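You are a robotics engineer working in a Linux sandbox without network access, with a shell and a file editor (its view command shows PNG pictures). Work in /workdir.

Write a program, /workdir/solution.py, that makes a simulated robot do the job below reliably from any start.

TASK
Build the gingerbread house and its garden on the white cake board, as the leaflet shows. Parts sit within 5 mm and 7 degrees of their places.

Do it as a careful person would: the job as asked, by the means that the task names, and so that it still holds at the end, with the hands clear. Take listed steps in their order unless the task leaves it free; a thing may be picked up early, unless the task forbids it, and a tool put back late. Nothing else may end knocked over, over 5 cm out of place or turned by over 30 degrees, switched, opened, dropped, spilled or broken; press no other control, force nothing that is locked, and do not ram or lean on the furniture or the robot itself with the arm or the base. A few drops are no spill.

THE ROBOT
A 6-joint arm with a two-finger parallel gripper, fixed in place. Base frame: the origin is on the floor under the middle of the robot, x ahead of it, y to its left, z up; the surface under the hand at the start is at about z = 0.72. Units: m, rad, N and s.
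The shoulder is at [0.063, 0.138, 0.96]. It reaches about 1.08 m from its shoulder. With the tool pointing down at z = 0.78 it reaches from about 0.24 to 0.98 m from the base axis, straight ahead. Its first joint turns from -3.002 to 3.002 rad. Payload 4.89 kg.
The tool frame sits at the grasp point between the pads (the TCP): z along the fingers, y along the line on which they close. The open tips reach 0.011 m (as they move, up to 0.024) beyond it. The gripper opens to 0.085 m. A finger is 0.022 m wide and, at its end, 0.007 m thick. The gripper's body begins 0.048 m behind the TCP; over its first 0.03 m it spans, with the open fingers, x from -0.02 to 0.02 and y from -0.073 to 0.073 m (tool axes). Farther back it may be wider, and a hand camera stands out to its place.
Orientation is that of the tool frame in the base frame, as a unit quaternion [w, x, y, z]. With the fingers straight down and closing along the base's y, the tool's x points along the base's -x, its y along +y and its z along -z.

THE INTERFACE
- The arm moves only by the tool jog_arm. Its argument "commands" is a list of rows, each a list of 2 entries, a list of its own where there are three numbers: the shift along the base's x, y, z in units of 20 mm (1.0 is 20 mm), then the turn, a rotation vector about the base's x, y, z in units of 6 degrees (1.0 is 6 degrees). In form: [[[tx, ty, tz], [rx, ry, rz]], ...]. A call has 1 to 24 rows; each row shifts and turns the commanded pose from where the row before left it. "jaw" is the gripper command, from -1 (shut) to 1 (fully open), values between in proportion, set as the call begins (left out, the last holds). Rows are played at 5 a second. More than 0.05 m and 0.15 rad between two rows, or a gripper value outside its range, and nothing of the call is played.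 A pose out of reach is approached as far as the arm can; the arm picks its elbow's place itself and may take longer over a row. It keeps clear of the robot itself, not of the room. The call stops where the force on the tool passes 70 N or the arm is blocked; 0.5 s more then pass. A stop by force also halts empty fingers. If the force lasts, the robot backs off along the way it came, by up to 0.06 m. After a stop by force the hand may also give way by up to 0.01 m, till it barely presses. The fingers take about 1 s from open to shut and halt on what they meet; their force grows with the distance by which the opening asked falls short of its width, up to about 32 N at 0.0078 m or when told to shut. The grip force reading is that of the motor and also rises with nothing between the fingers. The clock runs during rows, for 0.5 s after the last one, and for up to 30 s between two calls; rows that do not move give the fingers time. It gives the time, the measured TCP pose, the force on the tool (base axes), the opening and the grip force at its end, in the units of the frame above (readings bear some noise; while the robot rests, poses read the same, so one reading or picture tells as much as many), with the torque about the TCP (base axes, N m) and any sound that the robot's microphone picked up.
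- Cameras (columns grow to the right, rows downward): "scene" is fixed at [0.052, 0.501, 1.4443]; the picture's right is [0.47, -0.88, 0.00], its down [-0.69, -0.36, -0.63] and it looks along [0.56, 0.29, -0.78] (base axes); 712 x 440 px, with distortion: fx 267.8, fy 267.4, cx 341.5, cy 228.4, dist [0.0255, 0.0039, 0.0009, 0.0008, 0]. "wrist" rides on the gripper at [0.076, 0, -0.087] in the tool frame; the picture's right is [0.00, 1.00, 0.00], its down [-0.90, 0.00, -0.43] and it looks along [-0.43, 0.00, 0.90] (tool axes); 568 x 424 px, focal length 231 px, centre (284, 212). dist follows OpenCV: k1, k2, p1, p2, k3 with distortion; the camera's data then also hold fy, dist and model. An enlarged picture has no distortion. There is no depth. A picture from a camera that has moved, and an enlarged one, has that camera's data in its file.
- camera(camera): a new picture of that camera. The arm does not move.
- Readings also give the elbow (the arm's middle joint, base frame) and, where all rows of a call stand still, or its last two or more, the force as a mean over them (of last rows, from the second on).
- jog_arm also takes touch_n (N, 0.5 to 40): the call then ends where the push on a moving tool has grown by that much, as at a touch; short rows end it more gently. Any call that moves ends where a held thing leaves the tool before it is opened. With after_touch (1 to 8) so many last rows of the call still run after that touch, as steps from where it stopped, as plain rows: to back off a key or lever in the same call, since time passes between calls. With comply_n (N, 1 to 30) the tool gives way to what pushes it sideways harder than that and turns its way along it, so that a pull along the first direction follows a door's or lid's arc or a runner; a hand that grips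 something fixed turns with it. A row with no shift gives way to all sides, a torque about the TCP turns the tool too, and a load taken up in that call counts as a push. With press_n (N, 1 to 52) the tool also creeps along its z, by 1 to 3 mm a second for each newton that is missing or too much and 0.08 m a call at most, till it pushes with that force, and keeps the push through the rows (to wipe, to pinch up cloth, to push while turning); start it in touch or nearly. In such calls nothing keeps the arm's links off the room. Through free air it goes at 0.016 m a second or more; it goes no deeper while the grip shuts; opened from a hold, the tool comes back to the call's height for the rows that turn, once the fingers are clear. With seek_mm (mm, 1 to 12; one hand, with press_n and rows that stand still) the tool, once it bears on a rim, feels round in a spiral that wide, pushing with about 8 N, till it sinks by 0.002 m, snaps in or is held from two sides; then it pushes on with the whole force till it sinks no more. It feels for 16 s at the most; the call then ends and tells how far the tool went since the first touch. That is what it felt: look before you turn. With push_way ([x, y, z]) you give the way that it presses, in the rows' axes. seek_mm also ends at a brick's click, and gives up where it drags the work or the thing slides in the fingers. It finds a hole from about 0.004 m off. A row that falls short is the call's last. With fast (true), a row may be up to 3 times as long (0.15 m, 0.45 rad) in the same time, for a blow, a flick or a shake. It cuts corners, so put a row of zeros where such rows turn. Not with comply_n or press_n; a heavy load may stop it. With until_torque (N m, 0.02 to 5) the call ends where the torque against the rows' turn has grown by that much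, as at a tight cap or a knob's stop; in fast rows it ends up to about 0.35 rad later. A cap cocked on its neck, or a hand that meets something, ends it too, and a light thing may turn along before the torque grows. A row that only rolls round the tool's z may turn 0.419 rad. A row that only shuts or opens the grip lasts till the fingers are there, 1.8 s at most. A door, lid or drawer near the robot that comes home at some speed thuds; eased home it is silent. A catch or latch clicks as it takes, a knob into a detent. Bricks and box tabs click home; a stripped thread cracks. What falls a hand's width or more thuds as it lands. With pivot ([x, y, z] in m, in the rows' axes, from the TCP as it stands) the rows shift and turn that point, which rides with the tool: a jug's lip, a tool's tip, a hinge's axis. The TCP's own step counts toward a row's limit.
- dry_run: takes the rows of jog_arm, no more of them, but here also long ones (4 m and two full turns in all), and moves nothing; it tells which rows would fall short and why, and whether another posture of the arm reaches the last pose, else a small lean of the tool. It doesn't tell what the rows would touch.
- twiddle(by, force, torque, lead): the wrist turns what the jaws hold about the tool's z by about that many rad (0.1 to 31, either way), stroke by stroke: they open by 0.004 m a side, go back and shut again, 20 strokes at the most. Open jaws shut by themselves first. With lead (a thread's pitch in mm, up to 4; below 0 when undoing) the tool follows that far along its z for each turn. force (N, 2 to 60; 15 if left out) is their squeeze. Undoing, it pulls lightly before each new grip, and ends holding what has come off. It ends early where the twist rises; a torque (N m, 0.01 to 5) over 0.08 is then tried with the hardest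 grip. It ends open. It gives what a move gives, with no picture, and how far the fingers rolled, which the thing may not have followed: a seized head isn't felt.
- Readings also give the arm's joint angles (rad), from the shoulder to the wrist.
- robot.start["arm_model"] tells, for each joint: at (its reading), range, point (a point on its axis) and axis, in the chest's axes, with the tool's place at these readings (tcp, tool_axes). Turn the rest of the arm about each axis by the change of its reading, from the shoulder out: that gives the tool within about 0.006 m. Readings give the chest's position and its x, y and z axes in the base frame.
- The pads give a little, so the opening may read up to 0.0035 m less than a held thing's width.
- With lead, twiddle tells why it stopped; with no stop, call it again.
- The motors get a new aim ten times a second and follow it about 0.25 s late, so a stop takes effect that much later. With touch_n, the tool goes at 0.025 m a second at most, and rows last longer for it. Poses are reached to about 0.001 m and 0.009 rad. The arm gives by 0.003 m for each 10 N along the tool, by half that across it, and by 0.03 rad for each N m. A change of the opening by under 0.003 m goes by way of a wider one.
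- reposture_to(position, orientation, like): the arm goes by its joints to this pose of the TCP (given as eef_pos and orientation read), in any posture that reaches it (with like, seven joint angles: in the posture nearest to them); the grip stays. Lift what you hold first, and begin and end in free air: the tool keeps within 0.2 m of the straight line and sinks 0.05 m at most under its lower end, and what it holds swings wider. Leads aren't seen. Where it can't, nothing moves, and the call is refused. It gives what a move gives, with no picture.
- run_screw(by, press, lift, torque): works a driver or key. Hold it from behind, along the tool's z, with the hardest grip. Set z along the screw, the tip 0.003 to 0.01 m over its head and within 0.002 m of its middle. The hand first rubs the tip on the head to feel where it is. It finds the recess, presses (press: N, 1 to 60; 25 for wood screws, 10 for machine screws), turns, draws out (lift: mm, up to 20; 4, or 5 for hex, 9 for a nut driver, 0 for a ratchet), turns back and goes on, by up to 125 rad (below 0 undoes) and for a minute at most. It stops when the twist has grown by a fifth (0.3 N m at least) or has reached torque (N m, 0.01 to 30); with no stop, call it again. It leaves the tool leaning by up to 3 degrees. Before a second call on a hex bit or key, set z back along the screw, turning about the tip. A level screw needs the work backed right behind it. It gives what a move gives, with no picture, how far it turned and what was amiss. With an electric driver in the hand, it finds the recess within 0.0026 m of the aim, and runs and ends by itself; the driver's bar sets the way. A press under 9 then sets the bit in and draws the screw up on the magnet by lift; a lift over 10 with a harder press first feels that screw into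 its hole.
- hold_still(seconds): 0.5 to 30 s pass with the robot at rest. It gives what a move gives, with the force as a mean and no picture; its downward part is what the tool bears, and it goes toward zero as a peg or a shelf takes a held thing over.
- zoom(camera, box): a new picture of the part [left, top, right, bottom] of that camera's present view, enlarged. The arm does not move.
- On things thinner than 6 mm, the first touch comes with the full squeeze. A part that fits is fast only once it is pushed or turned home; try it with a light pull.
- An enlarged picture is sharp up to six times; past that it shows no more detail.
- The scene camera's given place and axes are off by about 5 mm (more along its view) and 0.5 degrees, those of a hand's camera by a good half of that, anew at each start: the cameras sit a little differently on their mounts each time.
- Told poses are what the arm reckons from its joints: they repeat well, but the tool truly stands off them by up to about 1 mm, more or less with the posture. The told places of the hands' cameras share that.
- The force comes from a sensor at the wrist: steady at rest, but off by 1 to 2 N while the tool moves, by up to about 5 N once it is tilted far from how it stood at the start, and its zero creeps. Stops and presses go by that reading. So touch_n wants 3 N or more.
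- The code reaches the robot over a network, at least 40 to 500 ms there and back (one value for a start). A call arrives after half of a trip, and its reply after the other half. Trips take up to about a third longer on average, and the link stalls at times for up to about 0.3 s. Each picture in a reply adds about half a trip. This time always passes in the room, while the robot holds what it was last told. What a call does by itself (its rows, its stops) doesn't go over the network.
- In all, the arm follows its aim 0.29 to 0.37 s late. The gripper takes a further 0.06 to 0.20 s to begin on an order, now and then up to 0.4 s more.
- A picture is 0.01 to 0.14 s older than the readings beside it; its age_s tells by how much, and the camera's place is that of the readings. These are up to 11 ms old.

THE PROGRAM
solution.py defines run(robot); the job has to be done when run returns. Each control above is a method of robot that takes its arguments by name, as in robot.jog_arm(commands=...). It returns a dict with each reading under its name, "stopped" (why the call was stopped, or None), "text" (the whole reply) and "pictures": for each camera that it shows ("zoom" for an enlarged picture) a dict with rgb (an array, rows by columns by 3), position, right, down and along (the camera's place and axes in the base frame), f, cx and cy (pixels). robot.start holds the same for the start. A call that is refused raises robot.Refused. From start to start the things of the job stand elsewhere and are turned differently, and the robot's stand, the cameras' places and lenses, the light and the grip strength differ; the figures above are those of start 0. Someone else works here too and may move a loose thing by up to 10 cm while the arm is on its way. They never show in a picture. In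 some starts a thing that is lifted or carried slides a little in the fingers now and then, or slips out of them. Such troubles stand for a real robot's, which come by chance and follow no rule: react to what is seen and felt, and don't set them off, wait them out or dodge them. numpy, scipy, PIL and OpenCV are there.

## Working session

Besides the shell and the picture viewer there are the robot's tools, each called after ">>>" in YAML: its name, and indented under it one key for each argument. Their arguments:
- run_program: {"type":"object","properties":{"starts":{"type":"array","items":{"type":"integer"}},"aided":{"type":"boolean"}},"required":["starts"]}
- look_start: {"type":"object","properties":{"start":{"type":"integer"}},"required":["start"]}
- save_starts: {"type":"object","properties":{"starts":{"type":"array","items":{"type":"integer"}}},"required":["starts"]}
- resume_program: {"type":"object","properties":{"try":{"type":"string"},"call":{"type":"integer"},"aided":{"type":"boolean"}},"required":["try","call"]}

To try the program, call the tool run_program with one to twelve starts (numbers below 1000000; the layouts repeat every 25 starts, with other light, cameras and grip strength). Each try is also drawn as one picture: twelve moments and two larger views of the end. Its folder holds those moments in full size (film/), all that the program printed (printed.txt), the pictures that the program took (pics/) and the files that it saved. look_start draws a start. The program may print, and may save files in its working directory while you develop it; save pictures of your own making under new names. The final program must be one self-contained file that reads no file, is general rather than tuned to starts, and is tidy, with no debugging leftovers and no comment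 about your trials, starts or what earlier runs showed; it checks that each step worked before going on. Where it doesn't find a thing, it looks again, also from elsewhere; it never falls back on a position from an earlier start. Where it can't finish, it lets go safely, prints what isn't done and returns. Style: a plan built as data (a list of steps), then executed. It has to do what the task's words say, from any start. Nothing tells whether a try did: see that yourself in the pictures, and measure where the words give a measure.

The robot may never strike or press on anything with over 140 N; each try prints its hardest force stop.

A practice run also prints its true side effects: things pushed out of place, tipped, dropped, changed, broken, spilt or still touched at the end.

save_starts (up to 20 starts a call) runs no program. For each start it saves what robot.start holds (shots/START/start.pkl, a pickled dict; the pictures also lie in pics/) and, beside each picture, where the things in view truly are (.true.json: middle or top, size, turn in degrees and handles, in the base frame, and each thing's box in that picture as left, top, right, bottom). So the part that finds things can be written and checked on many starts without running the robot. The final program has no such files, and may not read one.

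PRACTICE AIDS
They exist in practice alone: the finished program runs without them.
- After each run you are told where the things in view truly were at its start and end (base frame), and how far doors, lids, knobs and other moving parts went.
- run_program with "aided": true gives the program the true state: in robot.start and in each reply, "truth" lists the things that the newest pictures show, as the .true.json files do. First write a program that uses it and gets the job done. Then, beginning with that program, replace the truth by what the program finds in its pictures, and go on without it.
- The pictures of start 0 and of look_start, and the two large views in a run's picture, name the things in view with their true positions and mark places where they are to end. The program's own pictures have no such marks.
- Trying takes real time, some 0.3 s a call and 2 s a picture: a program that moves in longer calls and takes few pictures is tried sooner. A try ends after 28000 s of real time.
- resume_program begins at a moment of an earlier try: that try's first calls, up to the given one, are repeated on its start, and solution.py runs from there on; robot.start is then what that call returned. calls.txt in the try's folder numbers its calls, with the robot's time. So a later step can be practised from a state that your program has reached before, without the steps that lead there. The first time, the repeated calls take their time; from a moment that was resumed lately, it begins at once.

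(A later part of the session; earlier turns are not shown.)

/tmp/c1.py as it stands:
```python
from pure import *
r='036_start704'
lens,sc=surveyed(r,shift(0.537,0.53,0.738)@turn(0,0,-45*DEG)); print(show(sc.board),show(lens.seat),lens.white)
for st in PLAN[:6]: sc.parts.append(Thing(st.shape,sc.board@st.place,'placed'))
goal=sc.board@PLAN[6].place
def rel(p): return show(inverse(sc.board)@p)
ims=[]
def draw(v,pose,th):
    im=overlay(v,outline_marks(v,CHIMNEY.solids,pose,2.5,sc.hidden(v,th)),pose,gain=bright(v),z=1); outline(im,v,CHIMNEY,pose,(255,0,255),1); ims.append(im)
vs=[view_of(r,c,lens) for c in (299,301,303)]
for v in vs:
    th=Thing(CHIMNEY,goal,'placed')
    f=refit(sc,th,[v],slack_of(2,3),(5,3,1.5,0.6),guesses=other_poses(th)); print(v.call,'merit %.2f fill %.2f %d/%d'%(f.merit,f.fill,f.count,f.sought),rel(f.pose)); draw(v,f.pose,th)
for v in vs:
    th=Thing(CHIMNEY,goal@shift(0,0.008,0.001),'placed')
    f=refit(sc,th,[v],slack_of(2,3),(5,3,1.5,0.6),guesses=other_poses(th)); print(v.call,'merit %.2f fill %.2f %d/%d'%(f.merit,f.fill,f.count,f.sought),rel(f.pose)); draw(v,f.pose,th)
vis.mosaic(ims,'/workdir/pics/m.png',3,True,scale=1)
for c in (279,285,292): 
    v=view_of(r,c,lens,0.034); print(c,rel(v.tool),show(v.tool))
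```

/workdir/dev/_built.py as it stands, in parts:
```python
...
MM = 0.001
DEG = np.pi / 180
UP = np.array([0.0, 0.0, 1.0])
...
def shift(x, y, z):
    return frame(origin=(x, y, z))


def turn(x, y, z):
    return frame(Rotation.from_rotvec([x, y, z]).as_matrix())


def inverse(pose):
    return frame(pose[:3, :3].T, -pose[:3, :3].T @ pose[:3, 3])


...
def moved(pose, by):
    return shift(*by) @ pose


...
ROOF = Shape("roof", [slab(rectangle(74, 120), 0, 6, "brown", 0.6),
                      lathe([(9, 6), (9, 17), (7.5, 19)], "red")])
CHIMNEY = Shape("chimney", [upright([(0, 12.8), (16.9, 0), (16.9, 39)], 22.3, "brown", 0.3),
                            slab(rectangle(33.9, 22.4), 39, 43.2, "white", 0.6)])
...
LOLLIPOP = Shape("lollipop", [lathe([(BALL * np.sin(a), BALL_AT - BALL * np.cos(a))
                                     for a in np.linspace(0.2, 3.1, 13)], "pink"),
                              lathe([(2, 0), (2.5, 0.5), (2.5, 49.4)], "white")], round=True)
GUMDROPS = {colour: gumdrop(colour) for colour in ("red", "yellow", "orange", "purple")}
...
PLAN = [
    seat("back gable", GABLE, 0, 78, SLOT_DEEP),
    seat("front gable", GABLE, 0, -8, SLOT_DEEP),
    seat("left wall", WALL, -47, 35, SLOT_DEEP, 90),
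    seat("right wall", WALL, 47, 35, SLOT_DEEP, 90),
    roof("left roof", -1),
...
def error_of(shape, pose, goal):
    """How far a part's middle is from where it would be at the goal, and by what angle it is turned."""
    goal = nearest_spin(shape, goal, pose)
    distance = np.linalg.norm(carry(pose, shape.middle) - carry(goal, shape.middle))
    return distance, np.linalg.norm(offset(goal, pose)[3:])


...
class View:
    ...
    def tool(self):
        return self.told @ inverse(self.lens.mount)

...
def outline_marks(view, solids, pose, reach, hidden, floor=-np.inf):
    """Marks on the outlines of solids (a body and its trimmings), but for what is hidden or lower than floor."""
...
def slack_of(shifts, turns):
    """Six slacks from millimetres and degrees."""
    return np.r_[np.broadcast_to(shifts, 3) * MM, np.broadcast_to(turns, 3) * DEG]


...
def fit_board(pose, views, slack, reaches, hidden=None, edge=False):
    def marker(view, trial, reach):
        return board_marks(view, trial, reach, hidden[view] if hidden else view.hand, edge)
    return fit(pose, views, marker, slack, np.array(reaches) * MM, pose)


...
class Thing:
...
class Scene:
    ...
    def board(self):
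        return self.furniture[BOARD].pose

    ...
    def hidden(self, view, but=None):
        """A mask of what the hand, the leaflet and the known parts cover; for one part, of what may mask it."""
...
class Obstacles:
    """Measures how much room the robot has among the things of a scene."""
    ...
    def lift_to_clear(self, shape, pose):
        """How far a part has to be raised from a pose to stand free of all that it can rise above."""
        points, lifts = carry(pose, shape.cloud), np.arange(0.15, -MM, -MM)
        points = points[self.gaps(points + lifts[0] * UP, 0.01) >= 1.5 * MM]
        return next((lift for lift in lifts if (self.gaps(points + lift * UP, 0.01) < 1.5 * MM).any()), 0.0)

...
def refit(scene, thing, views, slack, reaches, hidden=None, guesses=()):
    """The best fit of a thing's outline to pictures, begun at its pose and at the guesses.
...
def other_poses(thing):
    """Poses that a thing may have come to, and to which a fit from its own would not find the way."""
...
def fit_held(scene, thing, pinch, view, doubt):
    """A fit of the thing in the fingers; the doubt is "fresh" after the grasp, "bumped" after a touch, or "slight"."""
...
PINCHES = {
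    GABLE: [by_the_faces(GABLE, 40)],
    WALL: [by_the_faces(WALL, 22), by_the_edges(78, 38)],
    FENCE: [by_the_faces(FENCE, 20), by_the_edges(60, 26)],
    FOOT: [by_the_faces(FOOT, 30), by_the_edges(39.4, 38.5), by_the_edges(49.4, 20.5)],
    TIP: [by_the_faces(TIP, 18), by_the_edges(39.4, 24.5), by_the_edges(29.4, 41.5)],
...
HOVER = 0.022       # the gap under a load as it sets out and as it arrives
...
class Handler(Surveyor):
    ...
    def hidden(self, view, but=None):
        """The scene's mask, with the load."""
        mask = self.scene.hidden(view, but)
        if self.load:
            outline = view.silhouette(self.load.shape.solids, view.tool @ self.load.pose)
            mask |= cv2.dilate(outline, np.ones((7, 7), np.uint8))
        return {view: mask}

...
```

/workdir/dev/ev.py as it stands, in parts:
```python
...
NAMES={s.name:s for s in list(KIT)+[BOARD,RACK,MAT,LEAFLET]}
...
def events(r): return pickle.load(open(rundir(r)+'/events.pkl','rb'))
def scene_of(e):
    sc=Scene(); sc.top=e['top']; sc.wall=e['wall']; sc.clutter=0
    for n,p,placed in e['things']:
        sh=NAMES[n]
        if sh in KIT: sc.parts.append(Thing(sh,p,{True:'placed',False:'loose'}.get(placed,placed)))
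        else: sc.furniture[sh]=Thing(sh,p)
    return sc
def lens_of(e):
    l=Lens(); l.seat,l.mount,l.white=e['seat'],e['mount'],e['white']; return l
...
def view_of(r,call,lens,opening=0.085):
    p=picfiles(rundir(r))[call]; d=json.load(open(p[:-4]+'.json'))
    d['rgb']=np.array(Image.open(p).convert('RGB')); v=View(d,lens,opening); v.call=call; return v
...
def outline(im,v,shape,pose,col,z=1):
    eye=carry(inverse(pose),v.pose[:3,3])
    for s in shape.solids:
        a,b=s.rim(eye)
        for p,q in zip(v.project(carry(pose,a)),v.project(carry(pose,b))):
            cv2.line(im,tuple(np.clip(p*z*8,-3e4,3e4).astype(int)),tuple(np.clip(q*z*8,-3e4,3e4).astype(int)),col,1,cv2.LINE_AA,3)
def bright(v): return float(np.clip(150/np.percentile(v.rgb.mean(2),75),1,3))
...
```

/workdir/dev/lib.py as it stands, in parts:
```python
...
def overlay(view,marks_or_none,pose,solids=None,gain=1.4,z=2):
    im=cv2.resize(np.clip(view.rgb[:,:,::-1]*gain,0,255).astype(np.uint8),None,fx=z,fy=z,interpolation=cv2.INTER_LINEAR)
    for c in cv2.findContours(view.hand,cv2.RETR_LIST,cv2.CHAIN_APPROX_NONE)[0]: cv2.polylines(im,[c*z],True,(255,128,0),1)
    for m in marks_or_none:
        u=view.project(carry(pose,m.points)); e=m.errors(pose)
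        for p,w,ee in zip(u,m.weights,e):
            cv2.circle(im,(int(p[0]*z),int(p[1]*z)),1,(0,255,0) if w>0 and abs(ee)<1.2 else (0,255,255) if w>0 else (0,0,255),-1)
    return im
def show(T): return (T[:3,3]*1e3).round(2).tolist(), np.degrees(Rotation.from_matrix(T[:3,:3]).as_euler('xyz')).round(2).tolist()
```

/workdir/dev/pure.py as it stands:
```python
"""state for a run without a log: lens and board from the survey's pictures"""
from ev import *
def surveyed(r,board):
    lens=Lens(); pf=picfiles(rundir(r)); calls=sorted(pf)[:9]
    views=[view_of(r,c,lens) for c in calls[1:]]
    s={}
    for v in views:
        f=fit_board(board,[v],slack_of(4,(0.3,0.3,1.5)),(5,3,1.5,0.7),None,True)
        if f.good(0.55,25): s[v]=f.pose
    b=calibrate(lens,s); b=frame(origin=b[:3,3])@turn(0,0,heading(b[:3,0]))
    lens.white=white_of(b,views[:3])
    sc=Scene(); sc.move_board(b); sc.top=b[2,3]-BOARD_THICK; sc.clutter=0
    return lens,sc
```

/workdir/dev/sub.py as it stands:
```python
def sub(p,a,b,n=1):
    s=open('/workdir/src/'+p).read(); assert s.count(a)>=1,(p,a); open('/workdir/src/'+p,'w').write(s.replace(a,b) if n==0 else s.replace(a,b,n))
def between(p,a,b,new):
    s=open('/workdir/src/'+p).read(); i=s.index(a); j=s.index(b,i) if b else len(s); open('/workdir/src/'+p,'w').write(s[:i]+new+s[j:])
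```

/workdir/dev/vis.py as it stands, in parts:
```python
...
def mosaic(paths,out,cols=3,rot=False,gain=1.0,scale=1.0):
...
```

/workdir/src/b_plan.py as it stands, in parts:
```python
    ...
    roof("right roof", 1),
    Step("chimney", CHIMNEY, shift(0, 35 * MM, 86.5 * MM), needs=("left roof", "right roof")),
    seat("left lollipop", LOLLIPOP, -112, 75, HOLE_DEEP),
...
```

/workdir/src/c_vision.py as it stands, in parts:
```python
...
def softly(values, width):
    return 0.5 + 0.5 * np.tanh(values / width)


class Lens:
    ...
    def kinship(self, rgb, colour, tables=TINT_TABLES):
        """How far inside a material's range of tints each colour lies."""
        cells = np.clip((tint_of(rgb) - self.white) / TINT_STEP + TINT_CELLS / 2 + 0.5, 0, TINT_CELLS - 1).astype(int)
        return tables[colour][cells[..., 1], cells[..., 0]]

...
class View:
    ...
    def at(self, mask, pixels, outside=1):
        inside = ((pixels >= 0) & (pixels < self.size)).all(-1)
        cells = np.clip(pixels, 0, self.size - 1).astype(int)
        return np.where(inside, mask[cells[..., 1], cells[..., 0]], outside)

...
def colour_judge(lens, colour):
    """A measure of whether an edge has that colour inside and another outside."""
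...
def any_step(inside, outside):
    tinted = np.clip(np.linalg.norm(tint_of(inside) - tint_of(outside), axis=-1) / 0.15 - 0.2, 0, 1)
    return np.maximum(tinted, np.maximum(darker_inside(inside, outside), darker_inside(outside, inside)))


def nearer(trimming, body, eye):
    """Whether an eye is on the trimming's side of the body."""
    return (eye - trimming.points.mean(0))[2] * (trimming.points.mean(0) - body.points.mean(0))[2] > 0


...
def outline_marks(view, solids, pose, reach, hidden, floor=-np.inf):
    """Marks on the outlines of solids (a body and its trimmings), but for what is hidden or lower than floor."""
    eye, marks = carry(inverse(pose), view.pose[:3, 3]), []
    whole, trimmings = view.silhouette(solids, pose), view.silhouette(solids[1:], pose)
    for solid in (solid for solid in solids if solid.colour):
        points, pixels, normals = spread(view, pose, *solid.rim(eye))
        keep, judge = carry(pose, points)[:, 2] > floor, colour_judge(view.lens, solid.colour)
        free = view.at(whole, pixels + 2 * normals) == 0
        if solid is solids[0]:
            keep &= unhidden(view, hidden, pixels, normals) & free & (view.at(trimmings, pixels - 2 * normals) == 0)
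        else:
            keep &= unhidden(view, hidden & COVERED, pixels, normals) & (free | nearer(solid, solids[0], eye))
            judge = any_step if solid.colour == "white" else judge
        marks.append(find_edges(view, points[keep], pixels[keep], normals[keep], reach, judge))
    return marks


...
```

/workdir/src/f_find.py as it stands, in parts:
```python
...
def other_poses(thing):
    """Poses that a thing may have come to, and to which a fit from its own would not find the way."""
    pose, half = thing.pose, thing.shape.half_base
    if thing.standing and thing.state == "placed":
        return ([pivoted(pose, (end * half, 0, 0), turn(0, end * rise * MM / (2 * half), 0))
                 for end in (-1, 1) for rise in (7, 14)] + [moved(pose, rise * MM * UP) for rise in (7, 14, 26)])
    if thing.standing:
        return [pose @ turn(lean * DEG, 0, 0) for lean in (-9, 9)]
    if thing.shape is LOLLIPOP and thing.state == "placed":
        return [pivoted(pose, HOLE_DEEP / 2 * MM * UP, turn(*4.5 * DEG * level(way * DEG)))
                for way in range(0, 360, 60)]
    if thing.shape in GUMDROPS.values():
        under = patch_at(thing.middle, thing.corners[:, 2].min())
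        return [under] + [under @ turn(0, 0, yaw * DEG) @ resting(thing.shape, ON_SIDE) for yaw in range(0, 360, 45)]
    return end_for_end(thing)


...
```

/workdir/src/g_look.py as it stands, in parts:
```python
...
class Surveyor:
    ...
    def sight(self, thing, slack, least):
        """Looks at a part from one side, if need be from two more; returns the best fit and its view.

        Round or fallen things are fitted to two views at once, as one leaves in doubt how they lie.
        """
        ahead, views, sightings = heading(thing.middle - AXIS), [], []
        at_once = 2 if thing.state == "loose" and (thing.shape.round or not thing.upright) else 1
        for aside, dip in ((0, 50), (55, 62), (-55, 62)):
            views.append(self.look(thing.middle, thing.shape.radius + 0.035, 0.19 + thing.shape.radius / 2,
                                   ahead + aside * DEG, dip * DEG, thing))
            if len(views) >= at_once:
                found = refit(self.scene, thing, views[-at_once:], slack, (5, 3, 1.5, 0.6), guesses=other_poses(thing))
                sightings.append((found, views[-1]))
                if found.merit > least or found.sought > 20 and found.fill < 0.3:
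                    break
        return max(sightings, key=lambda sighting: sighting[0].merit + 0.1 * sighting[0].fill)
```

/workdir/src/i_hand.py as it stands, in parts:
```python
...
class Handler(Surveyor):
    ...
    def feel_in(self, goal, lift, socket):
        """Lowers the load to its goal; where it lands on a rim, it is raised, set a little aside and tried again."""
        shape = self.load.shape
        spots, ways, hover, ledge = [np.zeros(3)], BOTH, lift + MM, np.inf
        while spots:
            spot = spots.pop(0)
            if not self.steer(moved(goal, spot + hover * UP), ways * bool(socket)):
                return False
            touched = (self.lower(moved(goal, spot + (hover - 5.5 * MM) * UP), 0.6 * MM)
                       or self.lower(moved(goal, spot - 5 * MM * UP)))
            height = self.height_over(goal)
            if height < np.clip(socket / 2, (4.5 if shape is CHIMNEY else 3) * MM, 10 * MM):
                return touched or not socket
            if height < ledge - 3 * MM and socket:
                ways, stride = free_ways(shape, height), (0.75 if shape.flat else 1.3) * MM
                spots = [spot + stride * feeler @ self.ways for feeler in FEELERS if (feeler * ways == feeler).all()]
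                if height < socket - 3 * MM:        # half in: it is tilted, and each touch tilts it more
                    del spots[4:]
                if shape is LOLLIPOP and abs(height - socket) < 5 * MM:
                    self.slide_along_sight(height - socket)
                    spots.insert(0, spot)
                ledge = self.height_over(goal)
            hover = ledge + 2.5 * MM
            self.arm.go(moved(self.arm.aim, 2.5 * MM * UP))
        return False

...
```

View /workdir/pics/m.png

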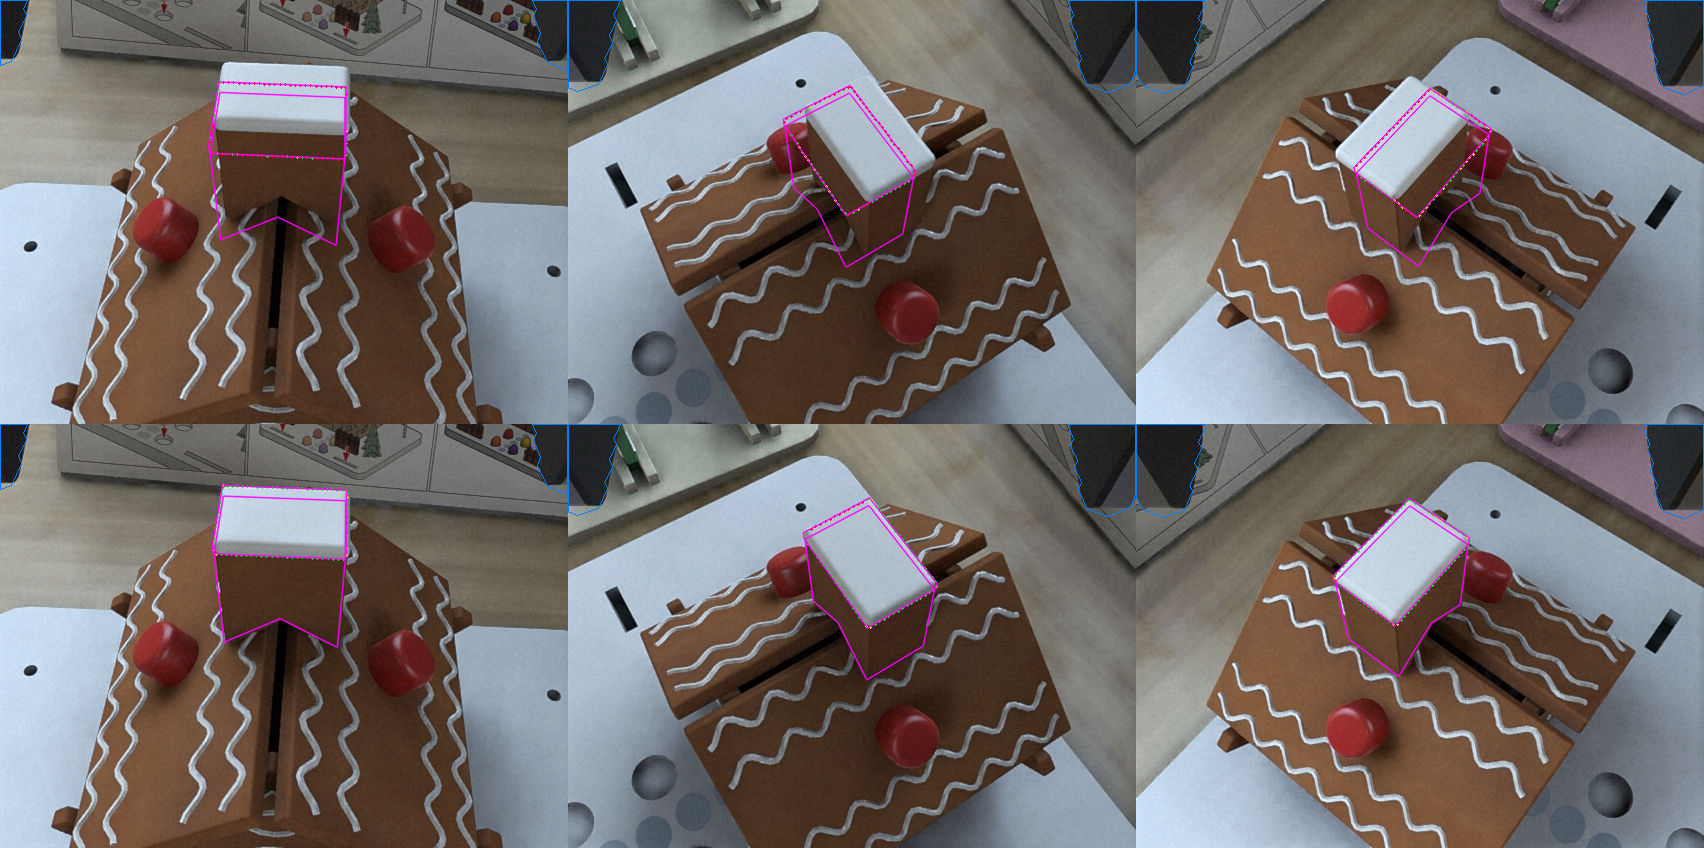

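```bash
cd /workdir/dev; cat > /tmp/c2.py <<'E'
from pure import *
r='036_start704'
lens,sc=surveyed(r,shift(0.537,0.53,0.738)@turn(0,0,-45*DEG))
for st in PLAN[:6]: sc.parts.append(Thing(st.shape,sc.board@st.place,'placed'))
goal=sc.board@PLAN[6].place
def rel(p): return show(inverse(sc.board)@p)
ims=[]
def draw(v,pose,th):
    im=overlay(v,outline_marks(v,CHIMNEY.solids,pose,2.5,sc.hidden(v,th)),pose,gain=bright(v),z=1); outline(im,v,CHIMNEY,pose,(255,0,255),1); ims.append(im)
th=Thing(CHIMNEY,shift(0.977,0.319,sc.top)@turn(0,0,-47*DEG))
v=view_of(r,275,lens); f=refit(sc,th,[v],slack_of((4,4,1),5),(5,3,1.5,0.6),guesses=other_poses(th)); print(275,f.merit,show(f.pose)); draw(v,f.pose,th); th.pose=f.pose
v=view_of(r,279,lens,0.046); f=refit(sc,th,[v],slack_of((1.5,2,0.4),(1,1,2)),(4,3,1.5,0.6)); print(279,f.merit,show(f.pose)); draw(v,f.pose,th); th.pose=f.pose
print('tool in part',show(inverse(th.pose)@v.tool))
pinch=PINCHES[CHIMNEY][1]
v1=view_of(r,285,lens,0.0345); v2=view_of(r,292,lens,0.0345)
# the load as the program must have had it: the part 22 mm + lift over its goal
lift=Obstacles(sc).lift_to_clear(CHIMNEY,goal); print('lift',lift)
prior=moved(goal,(lift+HOVER)*UP); print('hold',show(inverse(prior)@v1.tool))
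th=Thing(CHIMNEY,prior); draw(v1,prior,th)
f=fit_held(sc,th,pinch,v1,'fresh'); print(285,f.count,f.sought,rel(f.pose),'prior',rel(prior)); draw(v1,f.pose,th)
load=inverse(v1.tool)@f.pose
th=Thing(CHIMNEY,v2.tool@load); draw(v2,th.pose,th)
f=fit_held(sc,th,pinch,v2,'bumped'); print(292,f.count,f.sought,rel(f.pose),'prior',rel(th.pose)); draw(v2,f.pose,th)
vis.mosaic(ims,'/workdir/pics/m.png',3,True,scale=1)
for v in (v1,v2):
    f=fit_board(sc.board,[v],slack_of((2,2,0.6),(0.1,0.1,0.7)),(3,1.5,0.6),{v:sc.hidden(v)},True); print('board',f.count,f.sought,rel(f.pose))
E
PYTHONPATH=.:$PYTHONPATH python3 /tmp/c2.py
```

```text
275 0.93735800064914 ([976.9, 318.69, 720.37], [-0.05, -0.58, -47.36])
279 0.9472002556114706 ([976.99, 318.27, 720.56], [-0.12, -0.22, -46.92])
tool in part ([-0.41, -18.18, 77.44], [-179.81, 19.92, -90.33])
lift -1.3877787807814457e-16
hold ([0.93, -5.37, 40.62], [179.86, 19.56, -90.13])
285 33 33 ([0.07, 33.55, 96.76], [-3.79, -0.08, 0.06]) prior ([-0.0, 35.0, 108.5], [0.0, 0.0, 0.0])
292 59 59 ([0.42, 34.9, 97.64], [-0.33, -0.25, 0.2]) prior ([0.29, 35.26, 97.76], [0.37, -0.04, 0.09])
board 235 238 ([-0.04, -0.1, 0.13], [0.0, 0.02, -0.02])
board 65 65 ([-0.03, -0.31, 0.03], [-0.0, 0.0, -0.05])
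```

View /workdir/pics/m.png

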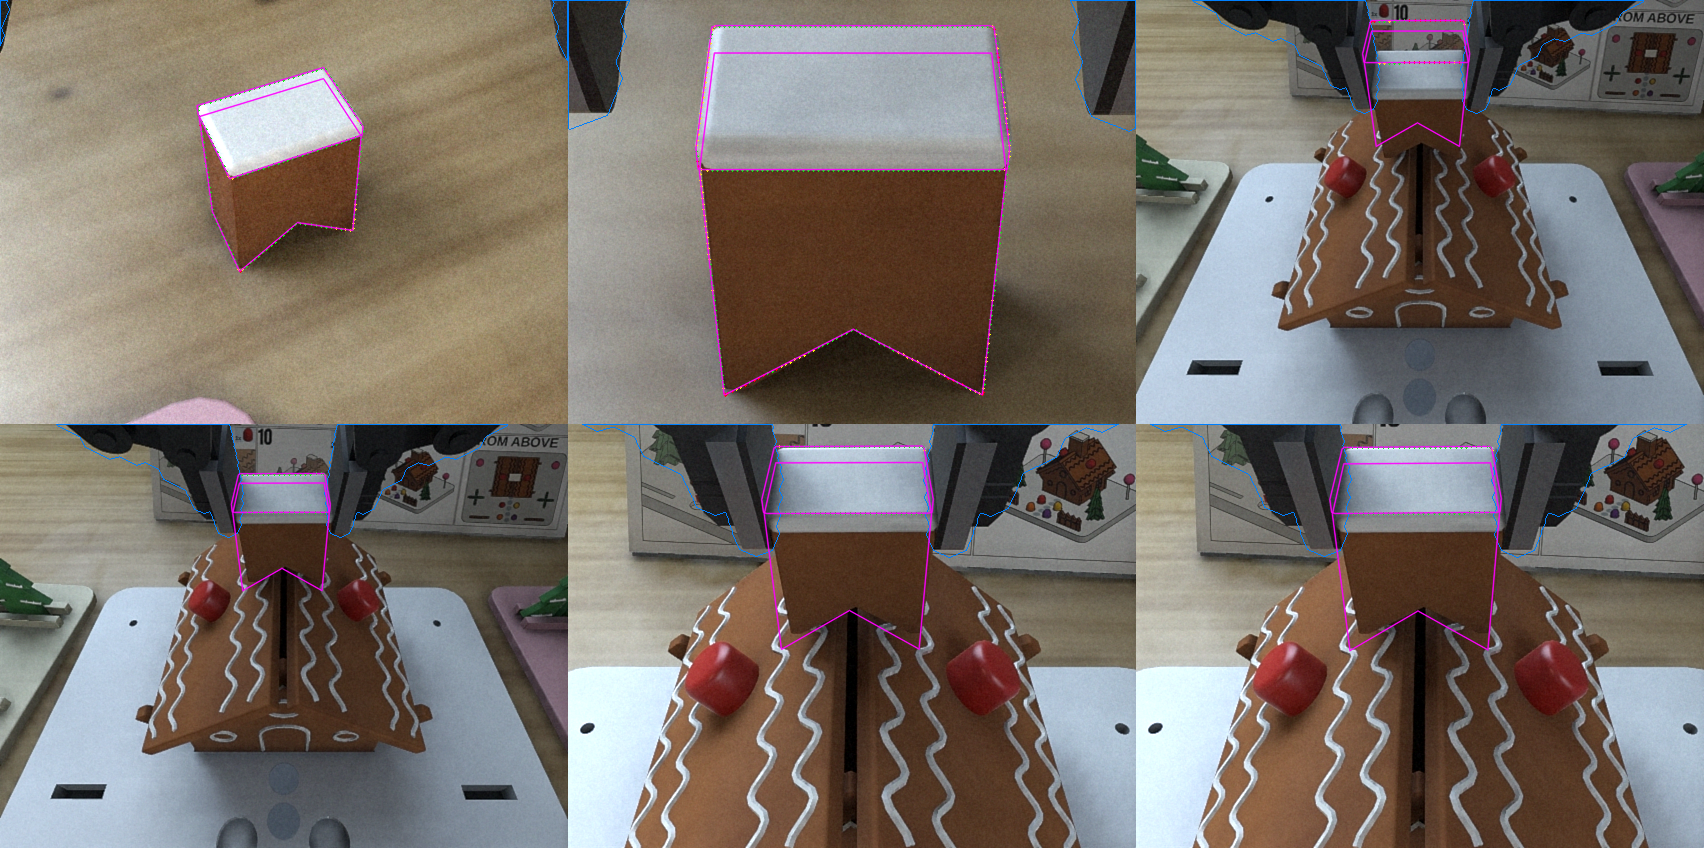

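```bash
cd /workdir/dev; cat > /tmp/e.py <<'E'
from sub import *
sub('c_vision.py','''def nearer(trimming, body, eye):''','''def icing_judge(body_judge, on_body):
    """For the outline of a white trimming: where it runs over the body, that body's colour has to be outside."""
    return lambda inside, outside: np.where(on_body[:, None], body_judge(outside, inside), any_step(inside, outside))


def nearer(trimming, body, eye):''')
sub('c_vision.py','''            judge = any_step if solid.colour == "white" else judge
''','''            if solid.colour == "white":
                on_body = view.at(whole, (pixels + 6 * normals)[keep], 0) > 0
                judge = icing_judge(colour_judge(view.lens, solids[0].colour), on_body)
''')
sub('f_find.py','''    if thing.shape in GUMDROPS.values():
        under =''','''    if thing.shape in (ROOF, CHIMNEY) and thing.state == "placed":      # along the ridge
        return [pose @ shift(0, along * MM, 0) for along in (-15, -10, -5, 5, 10, 15)]
    if thing.shape in GUMDROPS.values():
        under =''')
E
PYTHONPATH=.:$PYTHONPATH python3 /tmp/e.py; PYTHONPATH=.:$PYTHONPATH python3 /tmp/c1.py | head -4;  PYTHONPATH=.:$PYTHONPATH python3 /tmp/c2.py
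```

```text
([537.49, 530.46, 738.4], [0.0, 0.0, -45.01]) ([-1.55, 1.76, -1.48], [-0.26, 0.1, -0.13]) [-0.08292937  0.07584429]
299 merit 0.82 fill 1.00 68/78 ([0.22, 41.37, 88.29], [0.24, 0.09, 0.03])
301 merit 0.75 fill 1.00 59/74 ([0.6, 42.22, 88.23], [0.19, 0.51, 0.04])
303 merit 0.92 fill 1.00 72/74 ([-0.13, 42.12, 88.34], [0.57, -0.06, -0.02])
275 0.93735800064914 ([976.9, 318.69, 720.37], [-0.05, -0.58, -47.36])
279 0.9409707567078686 ([976.98, 318.26, 720.56], [-0.14, -0.23, -46.92])
tool in part ([-0.41, -18.18, 77.43], [-179.81, 19.94, -90.34])
lift -1.3877787807814457e-16
hold ([0.93, -5.37, 40.62], [179.86, 19.56, -90.13])
285 29 34 ([-0.01, 40.45, 95.66], [7.79, 0.03, -0.05]) prior ([-0.0, 35.0, 108.5], [0.0, 0.0, 0.0])
292 59 60 ([0.36, 42.89, 97.68], [13.78, -0.18, 0.1]) prior ([0.2, 42.22, 97.16], [11.95, 0.08, -0.02])
board 235 238 ([-0.04, -0.1, 0.13], [0.0, 0.02, -0.02])
board 65 65 ([-0.03, -0.31, 0.03], [-0.0, 0.0, -0.05])
```

View /workdir/pics/m.png

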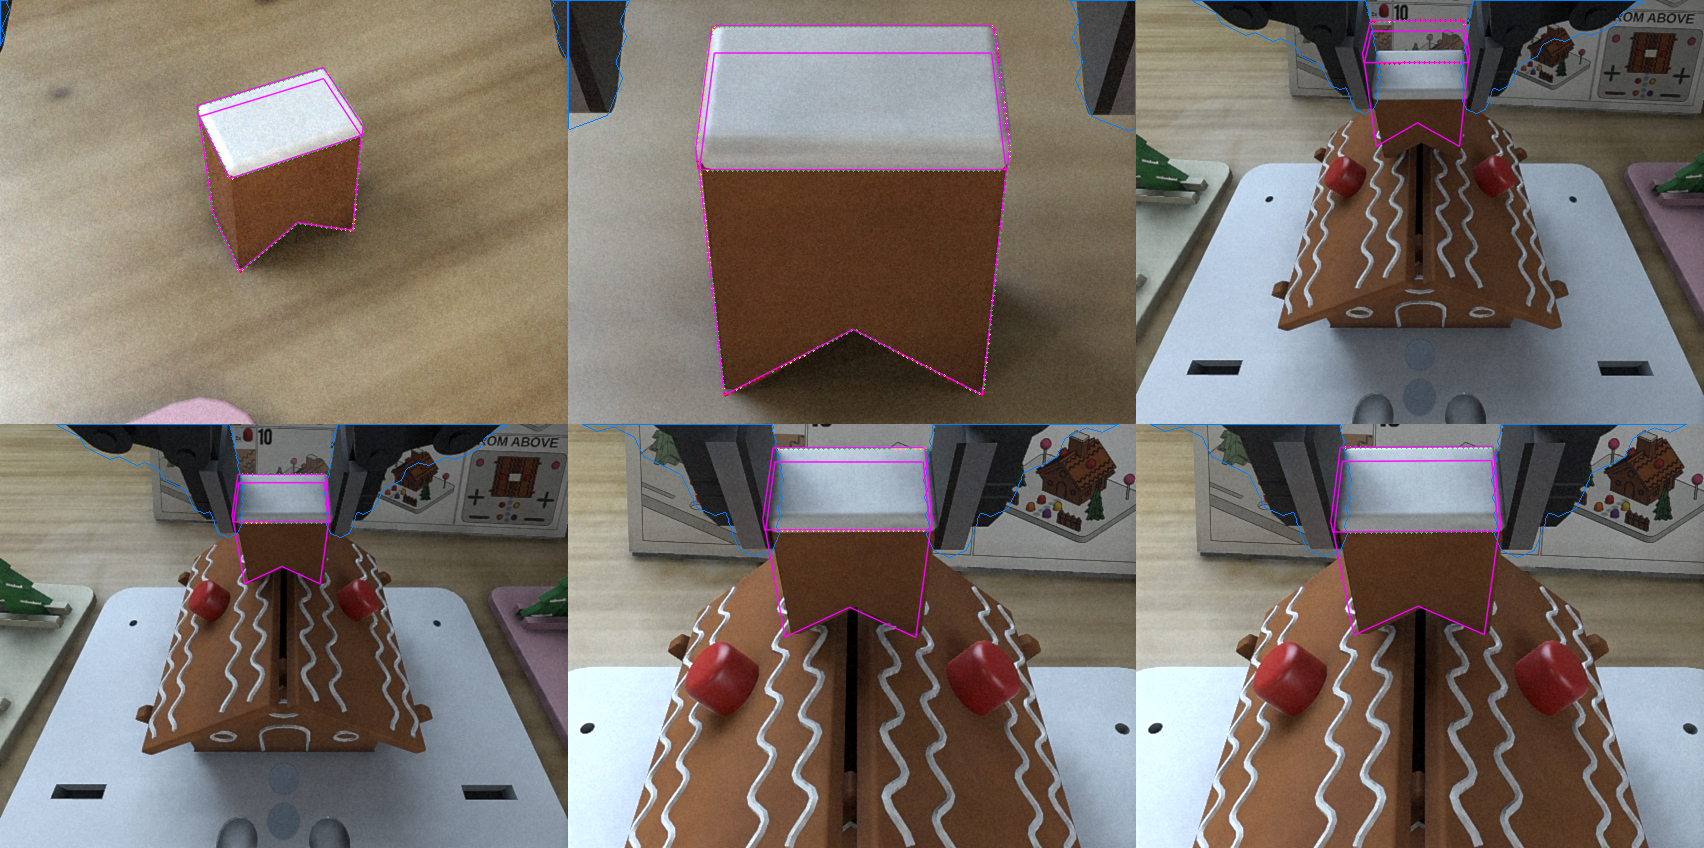

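```bash
cd /workdir/dev; grep -h CHECK ../runs/03[245]*/log.txt | awk '{for(i=1;i<=NF;i++) if($i=="merit") m=$(i+1); if(m<=0.5) print}' | cut -c1-130; grep -h CHECK ../runs/03[245]*/log.txt | wc -l
cat > /tmp/r1.py <<'E'
from ev import *
part=int(sys.argv[1]); worst={}
for d in sorted(glob.glob('/workdir/runs/03[24]_start*'))[part::2]:
    E=events(d); last=None
    for e in E:
        if e['kind']=='attempt': fresh=True
        if e.get('name') not in ('chimney','roof','lollipop') or e['kind'] not in ('refit','load'): continue
        sc=scene_of(e); lens=lens_of(e); sh=NAMES[e['name']]
        if e['kind']=='refit':
            th=next((t for t in sc.parts if np.allclose(t.pose,e['prior'])),None)
            if th is None or len(e['reaches'])!=4 or e['reaches'][0]!=5 or (sh is ROOF and th.state!='placed'): continue
            vs=[view_of(d,c,lens,o) for c,o in e['views']]
            f=refit(sc,th,vs,e['slack'],e['reaches'],guesses=other_poses(th)); key=(sh.name,th.state)
        else:
            if sh is ROOF or (sh is LOLLIPOP and not fresh): continue
            vs=[view_of(d,c,lens,o) for c,o in e['views']]; th=Thing(sh,e['prior'])
            f=fit_held(sc,th,PINCHES[sh][e['load'][1]],vs[0],'fresh' if fresh else 'bumped'); fresh=False; key=(sh.name,'held')
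        dist,ang=error_of(sh,f.pose,e['fitted']); worst.setdefault(key,[]).append((dist*1e3,ang/DEG))
        if dist>0.7*MM or ang>1.5*DEG: print(d[-12:],key,e['views'][0][0],'%.1f mm %.1f deg'%(dist*1e3,ang/DEG),f.count,f.sought,flush=True)
for k,v in worst.items(): print(k,len(v),np.round(np.max(v,0),2))
E
(PYTHONPATH=.:$PYTHONPATH OMP_NUM_THREADS=1 python3 /tmp/r1.py 0 > /tmp/m1.txt 2>&1 & sleep 3; PYTHONPATH=.:$PYTHONPATH OMP_NUM_THREADS=1 python3 /tmp/r1.py 1 > /tmp/m2.txt 2>&1; wait); cat /tmp/m1.txt /tmp/m2.txt
```

```text
   CHECK right tree foot False 0.1 mm 0.0 deg merit 0.00 [106.1, -29.9, -14.1] [0.0, 0.0, 0.0]
   CHECK right lollipop False 1.0 mm 0.2 deg merit 0.36 [112.2, 74.3, -13.7] [0.1, 0.1, -89.9]
492
032_start651 ('roof', 'placed') 333 1.8 mm 0.4 deg 68 95
032_start654 ('lollipop', 'placed') 263 2.8 mm 4.9 deg 45 56
032_start663 ('lollipop', 'placed') 253 2.0 mm 3.8 deg 50 51
032_start663 ('lollipop', 'placed') 280 2.1 mm 4.0 deg 48 48
032_start666 ('roof', 'placed') 165 0.2 mm 2.1 deg 73 102
032_start666 ('chimney', 'placed') 208 4.5 mm 2.1 deg 79 83
032_start666 ('lollipop', 'placed') 257 2.1 mm 4.4 deg 44 47
032_start670 ('lollipop', 'placed') 358 2.1 mm 4.2 deg 48 51
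032_start670 ('lollipop', 'placed') 385 2.0 mm 4.1 deg 51 51
032_start673 ('lollipop', 'placed') 258 2.1 mm 3.8 deg 50 51
032_start673 ('lollipop', 'placed') 306 4.0 mm 3.5 deg 53 56
032_start673 ('lollipop', 'placed') 308 2.7 mm 4.9 deg 34 42
032_start673 ('lollipop', 'placed') 310 2.5 mm 5.6 deg 27 44
034_start687 ('roof', 'placed') 194 0.6 mm 3.3 deg 55 86
('roof', 'placed') 29 [1.78 3.35]
('chimney', 'loose') 14 [0.02 0.12]
('chimney', 'held') 14 [0. 0.]
('chimney', 'placed') 12 [4.45 2.05]
('lollipop', 'loose') 40 [0.16 0.38]
('lollipop', 'held') 38 [0.01 0.02]
('lollipop', 'placed') 28 [3.96 5.61]
032_start652 ('chimney', 'held') 302 10.0 mm 1.5 deg 28 29
032_start652 ('chimney', 'held') 307 11.4 mm 0.5 deg 44 45
032_start652 ('chimney', 'held') 313 15.1 mm 0.3 deg 89 104
032_start652 ('chimney', 'placed') 339 3.6 mm 1.7 deg 76 80
032_start662 ('roof', 'placed') 222 0.9 mm 2.3 deg 56 87
032_start662 ('lollipop', 'placed') 292 2.1 mm 3.5 deg 54 54
032_start662 ('lollipop', 'placed') 339 1.8 mm 3.8 deg 43 52
032_start668 ('roof', 'placed') 218 1.1 mm 2.6 deg 59 86
032_start668 ('lollipop', 'placed') 309 4.0 mm 2.9 deg 52 54
032_start668 ('lollipop', 'placed') 311 0.6 mm 2.2 deg 25 38
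032_start668 ('lollipop', 'placed') 359 1.6 mm 3.5 deg 45 49
032_start671 ('chimney', 'placed') 211 4.1 mm 1.7 deg 78 81
032_start671 ('lollipop', 'placed') 239 2.2 mm 3.9 deg 47 54
032_start671 ('lollipop', 'placed') 264 2.1 mm 3.9 deg 52 54
032_start674 ('lollipop', 'placed') 319 2.0 mm 3.6 deg 50 50
034_start677 ('lollipop', 'held') 256 6.5 mm 15.3 deg 74 91
034_start685 ('chimney', 'placed') 233 4.3 mm 1.7 deg 77 80
034_start693 ('roof', 'placed') 325 0.7 mm 2.9 deg 51 86
034_start693 ('chimney', 'loose') 350 4.8 mm 172.7 deg 126 230
('roof', 'placed') 28 [1.1  2.86]
('chimney', 'loose') 16 [  4.83 172.69]
('chimney', 'held') 17 [15.12  1.45]
('chimney', 'placed') 12 [4.34 1.73]
('lollipop', 'loose') 40 [0.24 0.06]
('lollipop', 'held') 38 [ 6.49 15.3 ]
('lollipop', 'placed') 26 [3.98 3.91]
```

```bash
cd /workdir/dev; cat > /tmp/c3.py <<'E'
from ev import *
ims=[]
def draw(v,sh,pose,sc,th,t=''):
    im=overlay(v,outline_marks(v,sh.solids,pose,2.5,sc.hidden(v,th)),pose,gain=bright(v),z=1); outline(im,v,sh,pose,(255,0,255),1); cv2.putText(im,t,(4,20),0,0.6,(0,255,255),2); ims.append(im)
d='034_start693'; E=events(d)
for e in E:
    if e['kind']=='refit' and e['name']=='chimney' and e['views'][0][0] in (350,352):
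        sc=scene_of(e); lens=lens_of(e); th=next(t for t in sc.parts if np.allclose(t.pose,e['prior'])); vs=[view_of(d,c,lens,o) for c,o in e['views']]
        print(e['views'])
        for g in [th.pose]+other_poses(th):
            t2=Thing(CHIMNEY,g); sc.parts[sc.parts.index(th)]=t2; th=t2
            f=refit(sc,th,vs,e['slack'],e['reaches']); print('  merit %.2f %d/%d fill %.2f'%(f.merit,f.count,f.sought,f.fill),show(f.pose))
            if e['views'][0][0]==350:
                for v in vs: draw(v,CHIMNEY,f.pose,sc,th,'%.2f'%f.merit)
d='034_start677'; E=events(d)
e=[e for e in E if e['kind']=='load' and e['views'][0][0]==256][0]
sc=scene_of(e); v=view_of(d,256,lens_of(e),e['views'][0][1]); th=Thing(LOLLIPOP,e['prior'])
draw(v,LOLLIPOP,e['fitted'],sc,th,'old'); f=fit_held(sc,th,PINCHES[LOLLIPOP][0],v,'fresh'); draw(v,LOLLIPOP,f.pose,sc,th,'new')
vis.mosaic(ims,'/workdir/pics/m.png',3,True,scale=1)
E
PYTHONPATH=.:$PYTHONPATH python3 /tmp/c3.py; grep -n -A8 "load c256" ../runs/034_start677/log.txt | cut -c1-170
```

```text
[(350, 0.0853), (352, 0.0853)]
  merit 0.53 126/230 fill 1.00 ([595.09, 224.15, 743.79], [95.66, -2.57, 92.45])
  merit 0.45 136/292 fill 1.00 ([642.9, 225.15, 742.22], [91.99, 2.62, -90.29])
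[(352, 0.0853), (354, 0.0853)]
  merit 0.63 138/214 fill 1.00 ([598.58, 226.38, 739.62], [89.44, 1.27, 89.73])
  merit 0.52 142/265 fill 1.00 ([643.14, 226.14, 740.56], [91.85, -0.69, -90.23])
163:   load c256 share 0.80 n 82 grip pt [0.29, 0.26, 0.41] turn(tool) [-0.0, 6.7, 0.1] foot(world) [-0.87, 0.4, 6.75]
164-   steer c257 n 1 miss [0.01, 0.36, 0.42] yaw -0.21 F [-0.7, 0.1, 0.4] 
165-   lower c258 TOUCH at [0.1, 0.3, 0.2] F [0.0, 0.2, 1.7] sq 9.6
166-   FEEL True h 0.2
167-STEP right lollipop c260 t629 real 977
168-   refit c263 lollipop merit 0.86 fill 1.00 n 196/223 moved [0.19, 0.08, -0.05] [0.1, 0.6, 0.3]
169-   plan cpu 2.0 from [558.0, 214.0, 740.0] up 0.12 lean 43>40 cost 1.80 hold [16.1, -0.0, 73.2] [180.0, 40.0, -0.0] 
170-   refit c269 lollipop merit 0.89 fill 1.00 n 130/142 moved [0.16, -0.17, -0.04] [0.0, -0.6, -0.4]
171-      c272 t655 follow 1 {'jaw': 19.0} z 757.7 F [2.4, 1.1, -1.2] open 21.5 sq 7.2 
```

View /workdir/pics/m.png

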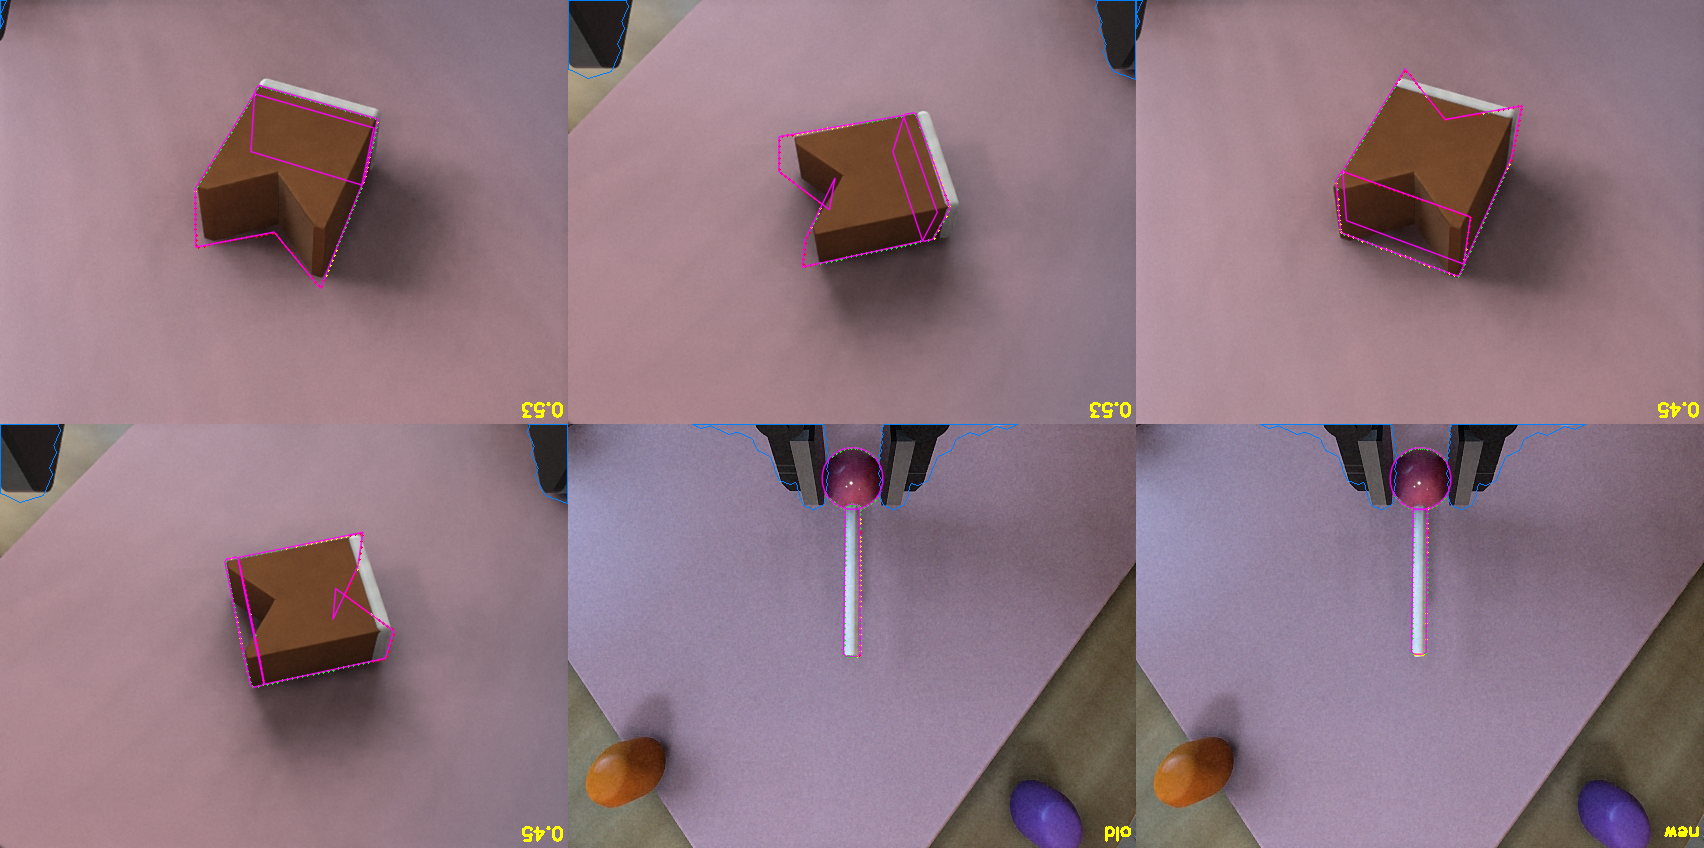

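```bash
cd /workdir/dev; cat > /tmp/e.py <<'E'
from sub import *
between('c_vision.py','def icing_judge(','def nearer(','''def trimming_judge(lens, colour, on_body):
    """For white trimming on a body of that colour: not that colour inside; but outside, where it runs over the body."""
    def judge(inside, outside):
        backed = np.where(on_body[:, None], softly(lens.kinship(outside, colour) + 0.08, 0.04), 1)
        return any_step(inside, outside) * softly(-lens.kinship(inside, colour), 0.04) * backed
    return judge


''')
sub('c_vision.py','''                on_body = view.at(whole, (pixels + 6 * normals)[keep], 0) > 0
                judge = icing_judge(colour_judge(view.lens, solids[0].colour), on_body)
''','''                judge = trimming_judge(view.lens, solids[0].colour, view.at(whole, (pixels + 6 * normals)[keep], 0))
''')
sub('g_look.py','''        Round or fallen things are fitted to two views at once, as one leaves in doubt how they lie.
''','''        Round or fallen things and the chimney are fitted to two views at once, as one leaves in doubt how they lie.
''')
sub('g_look.py','''        at_once = 2 if thing.state == "loose" and (thing.shape.round or not thing.upright) else 1
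''','''        doubtful = thing.shape is CHIMNEY or thing.state == "loose" and (thing.shape.round or not thing.upright)
        at_once = 2 if doubtful else 1
''')
sub('b_plan.py','shift(0, 35 * MM, 86.5 * MM)','shift(0, 35 * MM, 88 * MM)')
sub('i_hand.py','np.clip(socket / 2, (4.5 if shape is CHIMNEY else 3) * MM, 10 * MM)','np.clip(socket / 2, 3 * MM, 10 * MM)')
E
PYTHONPATH=.:$PYTHONPATH python3 /tmp/e.py; PYTHONPATH=.:$PYTHONPATH python3 /tmp/c1.py | head -4;  PYTHONPATH=.:$PYTHONPATH python3 /tmp/c2.py | grep -E "^2[0-9][0-9]|lift"; PYTHONPATH=.:$PYTHONPATH python3 /tmp/c3.py
(PYTHONPATH=.:$PYTHONPATH OMP_NUM_THREADS=1 python3 /tmp/r1.py 0 > /tmp/m1.txt 2>&1 & sleep 3; PYTHONPATH=.:$PYTHONPATH OMP_NUM_THREADS=1 python3 /tmp/r1.py 1 > /tmp/m2.txt 2>&1; wait); cat /tmp/m1.txt /tmp/m2.txt | grep -v "032.*lollipop', 'placed"
```

```text
([537.49, 530.46, 738.4], [0.0, 0.0, -45.01]) ([-1.55, 1.76, -1.48], [-0.26, 0.1, -0.13]) [-0.08292937  0.07584429]
299 merit 0.90 fill 1.00 75/79 ([0.69, 37.57, 90.96], [-1.3, 0.14, 0.08])
301 merit 0.73 fill 1.00 58/74 ([0.89, 41.8, 88.89], [-0.09, 0.48, 0.08])
303 merit 0.92 fill 1.00 72/74 ([-0.47, 41.71, 88.86], [0.29, 0.12, 0.0])
275 0.93735800064914 ([976.9, 318.69, 720.37], [-0.05, -0.58, -47.36])
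279 0.9378560122594238 ([976.97, 318.24, 720.58], [-0.14, -0.25, -46.94])
lift 0.0
285 27 33 ([-0.04, 40.42, 95.49], [7.54, 0.07, -0.07]) prior ([-0.0, 35.0, 110.0], [0.0, 0.0, 0.0])
292 59 60 ([0.35, 43.01, 97.64], [13.83, -0.16, 0.1]) prior ([0.17, 42.21, 96.99], [11.69, 0.12, -0.03])
[(350, 0.0853), (352, 0.0853)]
  merit 0.77 179/227 fill 1.00 ([598.68, 225.02, 741.88], [92.54, -1.52, 91.13])
  merit 0.37 112/293 fill 1.00 ([640.96, 225.17, 741.88], [90.35, 3.0, -89.98])
[(352, 0.0853), (354, 0.0853)]
  merit 0.75 165/215 fill 1.00 ([599.29, 226.34, 739.52], [89.16, 0.79, 89.76])
  merit 0.49 121/241 fill 1.00 ([641.13, 226.15, 740.52], [91.86, -0.68, -90.23])
032_start651 ('roof', 'placed') 333 1.8 mm 0.4 deg 68 95
032_start666 ('roof', 'placed') 165 0.2 mm 2.1 deg 73 102
032_start666 ('chimney', 'placed') 208 4.4 mm 2.1 deg 79 83
034_start683 ('chimney', 'held') 214 1.8 mm 6.3 deg 60 73
034_start683 ('chimney', 'loose') 222 1.3 mm 2.7 deg 182 230
034_start683 ('chimney', 'held') 234 3.4 mm 5.0 deg 51 76
034_start683 ('chimney', 'loose') 242 1.0 mm 4.0 deg 194 229
034_start687 ('roof', 'placed') 194 0.6 mm 3.3 deg 55 86
034_start696 ('lollipop', 'loose') 393 1.2 mm 2.7 deg 167 208
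('roof', 'placed') 29 [1.78 3.35]
('chimney', 'loose') 14 [1.25 4.02]
('chimney', 'held') 14 [3.43 6.26]
('chimney', 'placed') 12 [4.45 2.05]
('lollipop', 'loose') 40 [1.16 2.69]
('lollipop', 'held') 38 [0.01 0.02]
('lollipop', 'placed') 28 [3.96 5.61]
032_start652 ('chimney', 'held') 302 10.1 mm 1.5 deg 28 29
032_start652 ('chimney', 'held') 307 11.4 mm 0.5 deg 44 45
032_start652 ('chimney', 'held') 313 14.4 mm 0.3 deg 90 104
032_start652 ('chimney', 'placed') 339 3.6 mm 1.7 deg 76 80
032_start662 ('roof', 'placed') 222 0.9 mm 2.3 deg 56 87
032_start668 ('roof', 'placed') 218 1.1 mm 2.6 deg 59 86
032_start674 ('chimney', 'placed') 223 4.3 mm 1.8 deg 74 80
034_start677 ('lollipop', 'held') 256 6.5 mm 15.3 deg 74 91
034_start685 ('chimney', 'placed') 233 4.3 mm 1.7 deg 77 80
034_start693 ('roof', 'placed') 325 0.7 mm 2.9 deg 51 86
034_start693 ('chimney', 'loose') 350 1.1 mm 175.9 deg 179 227
034_start693 ('chimney', 'loose') 352 0.7 mm 0.6 deg 165 215
034_start699 ('chimney', 'placed') 335 1.2 mm 2.1 deg 72 79
('roof', 'placed') 28 [1.1  2.86]
('chimney', 'loose') 16 [  1.12 175.88]
('chimney', 'held') 17 [14.42  1.54]
('chimney', 'placed') 12 [4.34 2.11]
('lollipop', 'loose') 40 [0.24 0.06]
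('lollipop', 'held') 38 [ 6.49 15.3 ]
('lollipop', 'placed') 26 [3.98 3.91]
```

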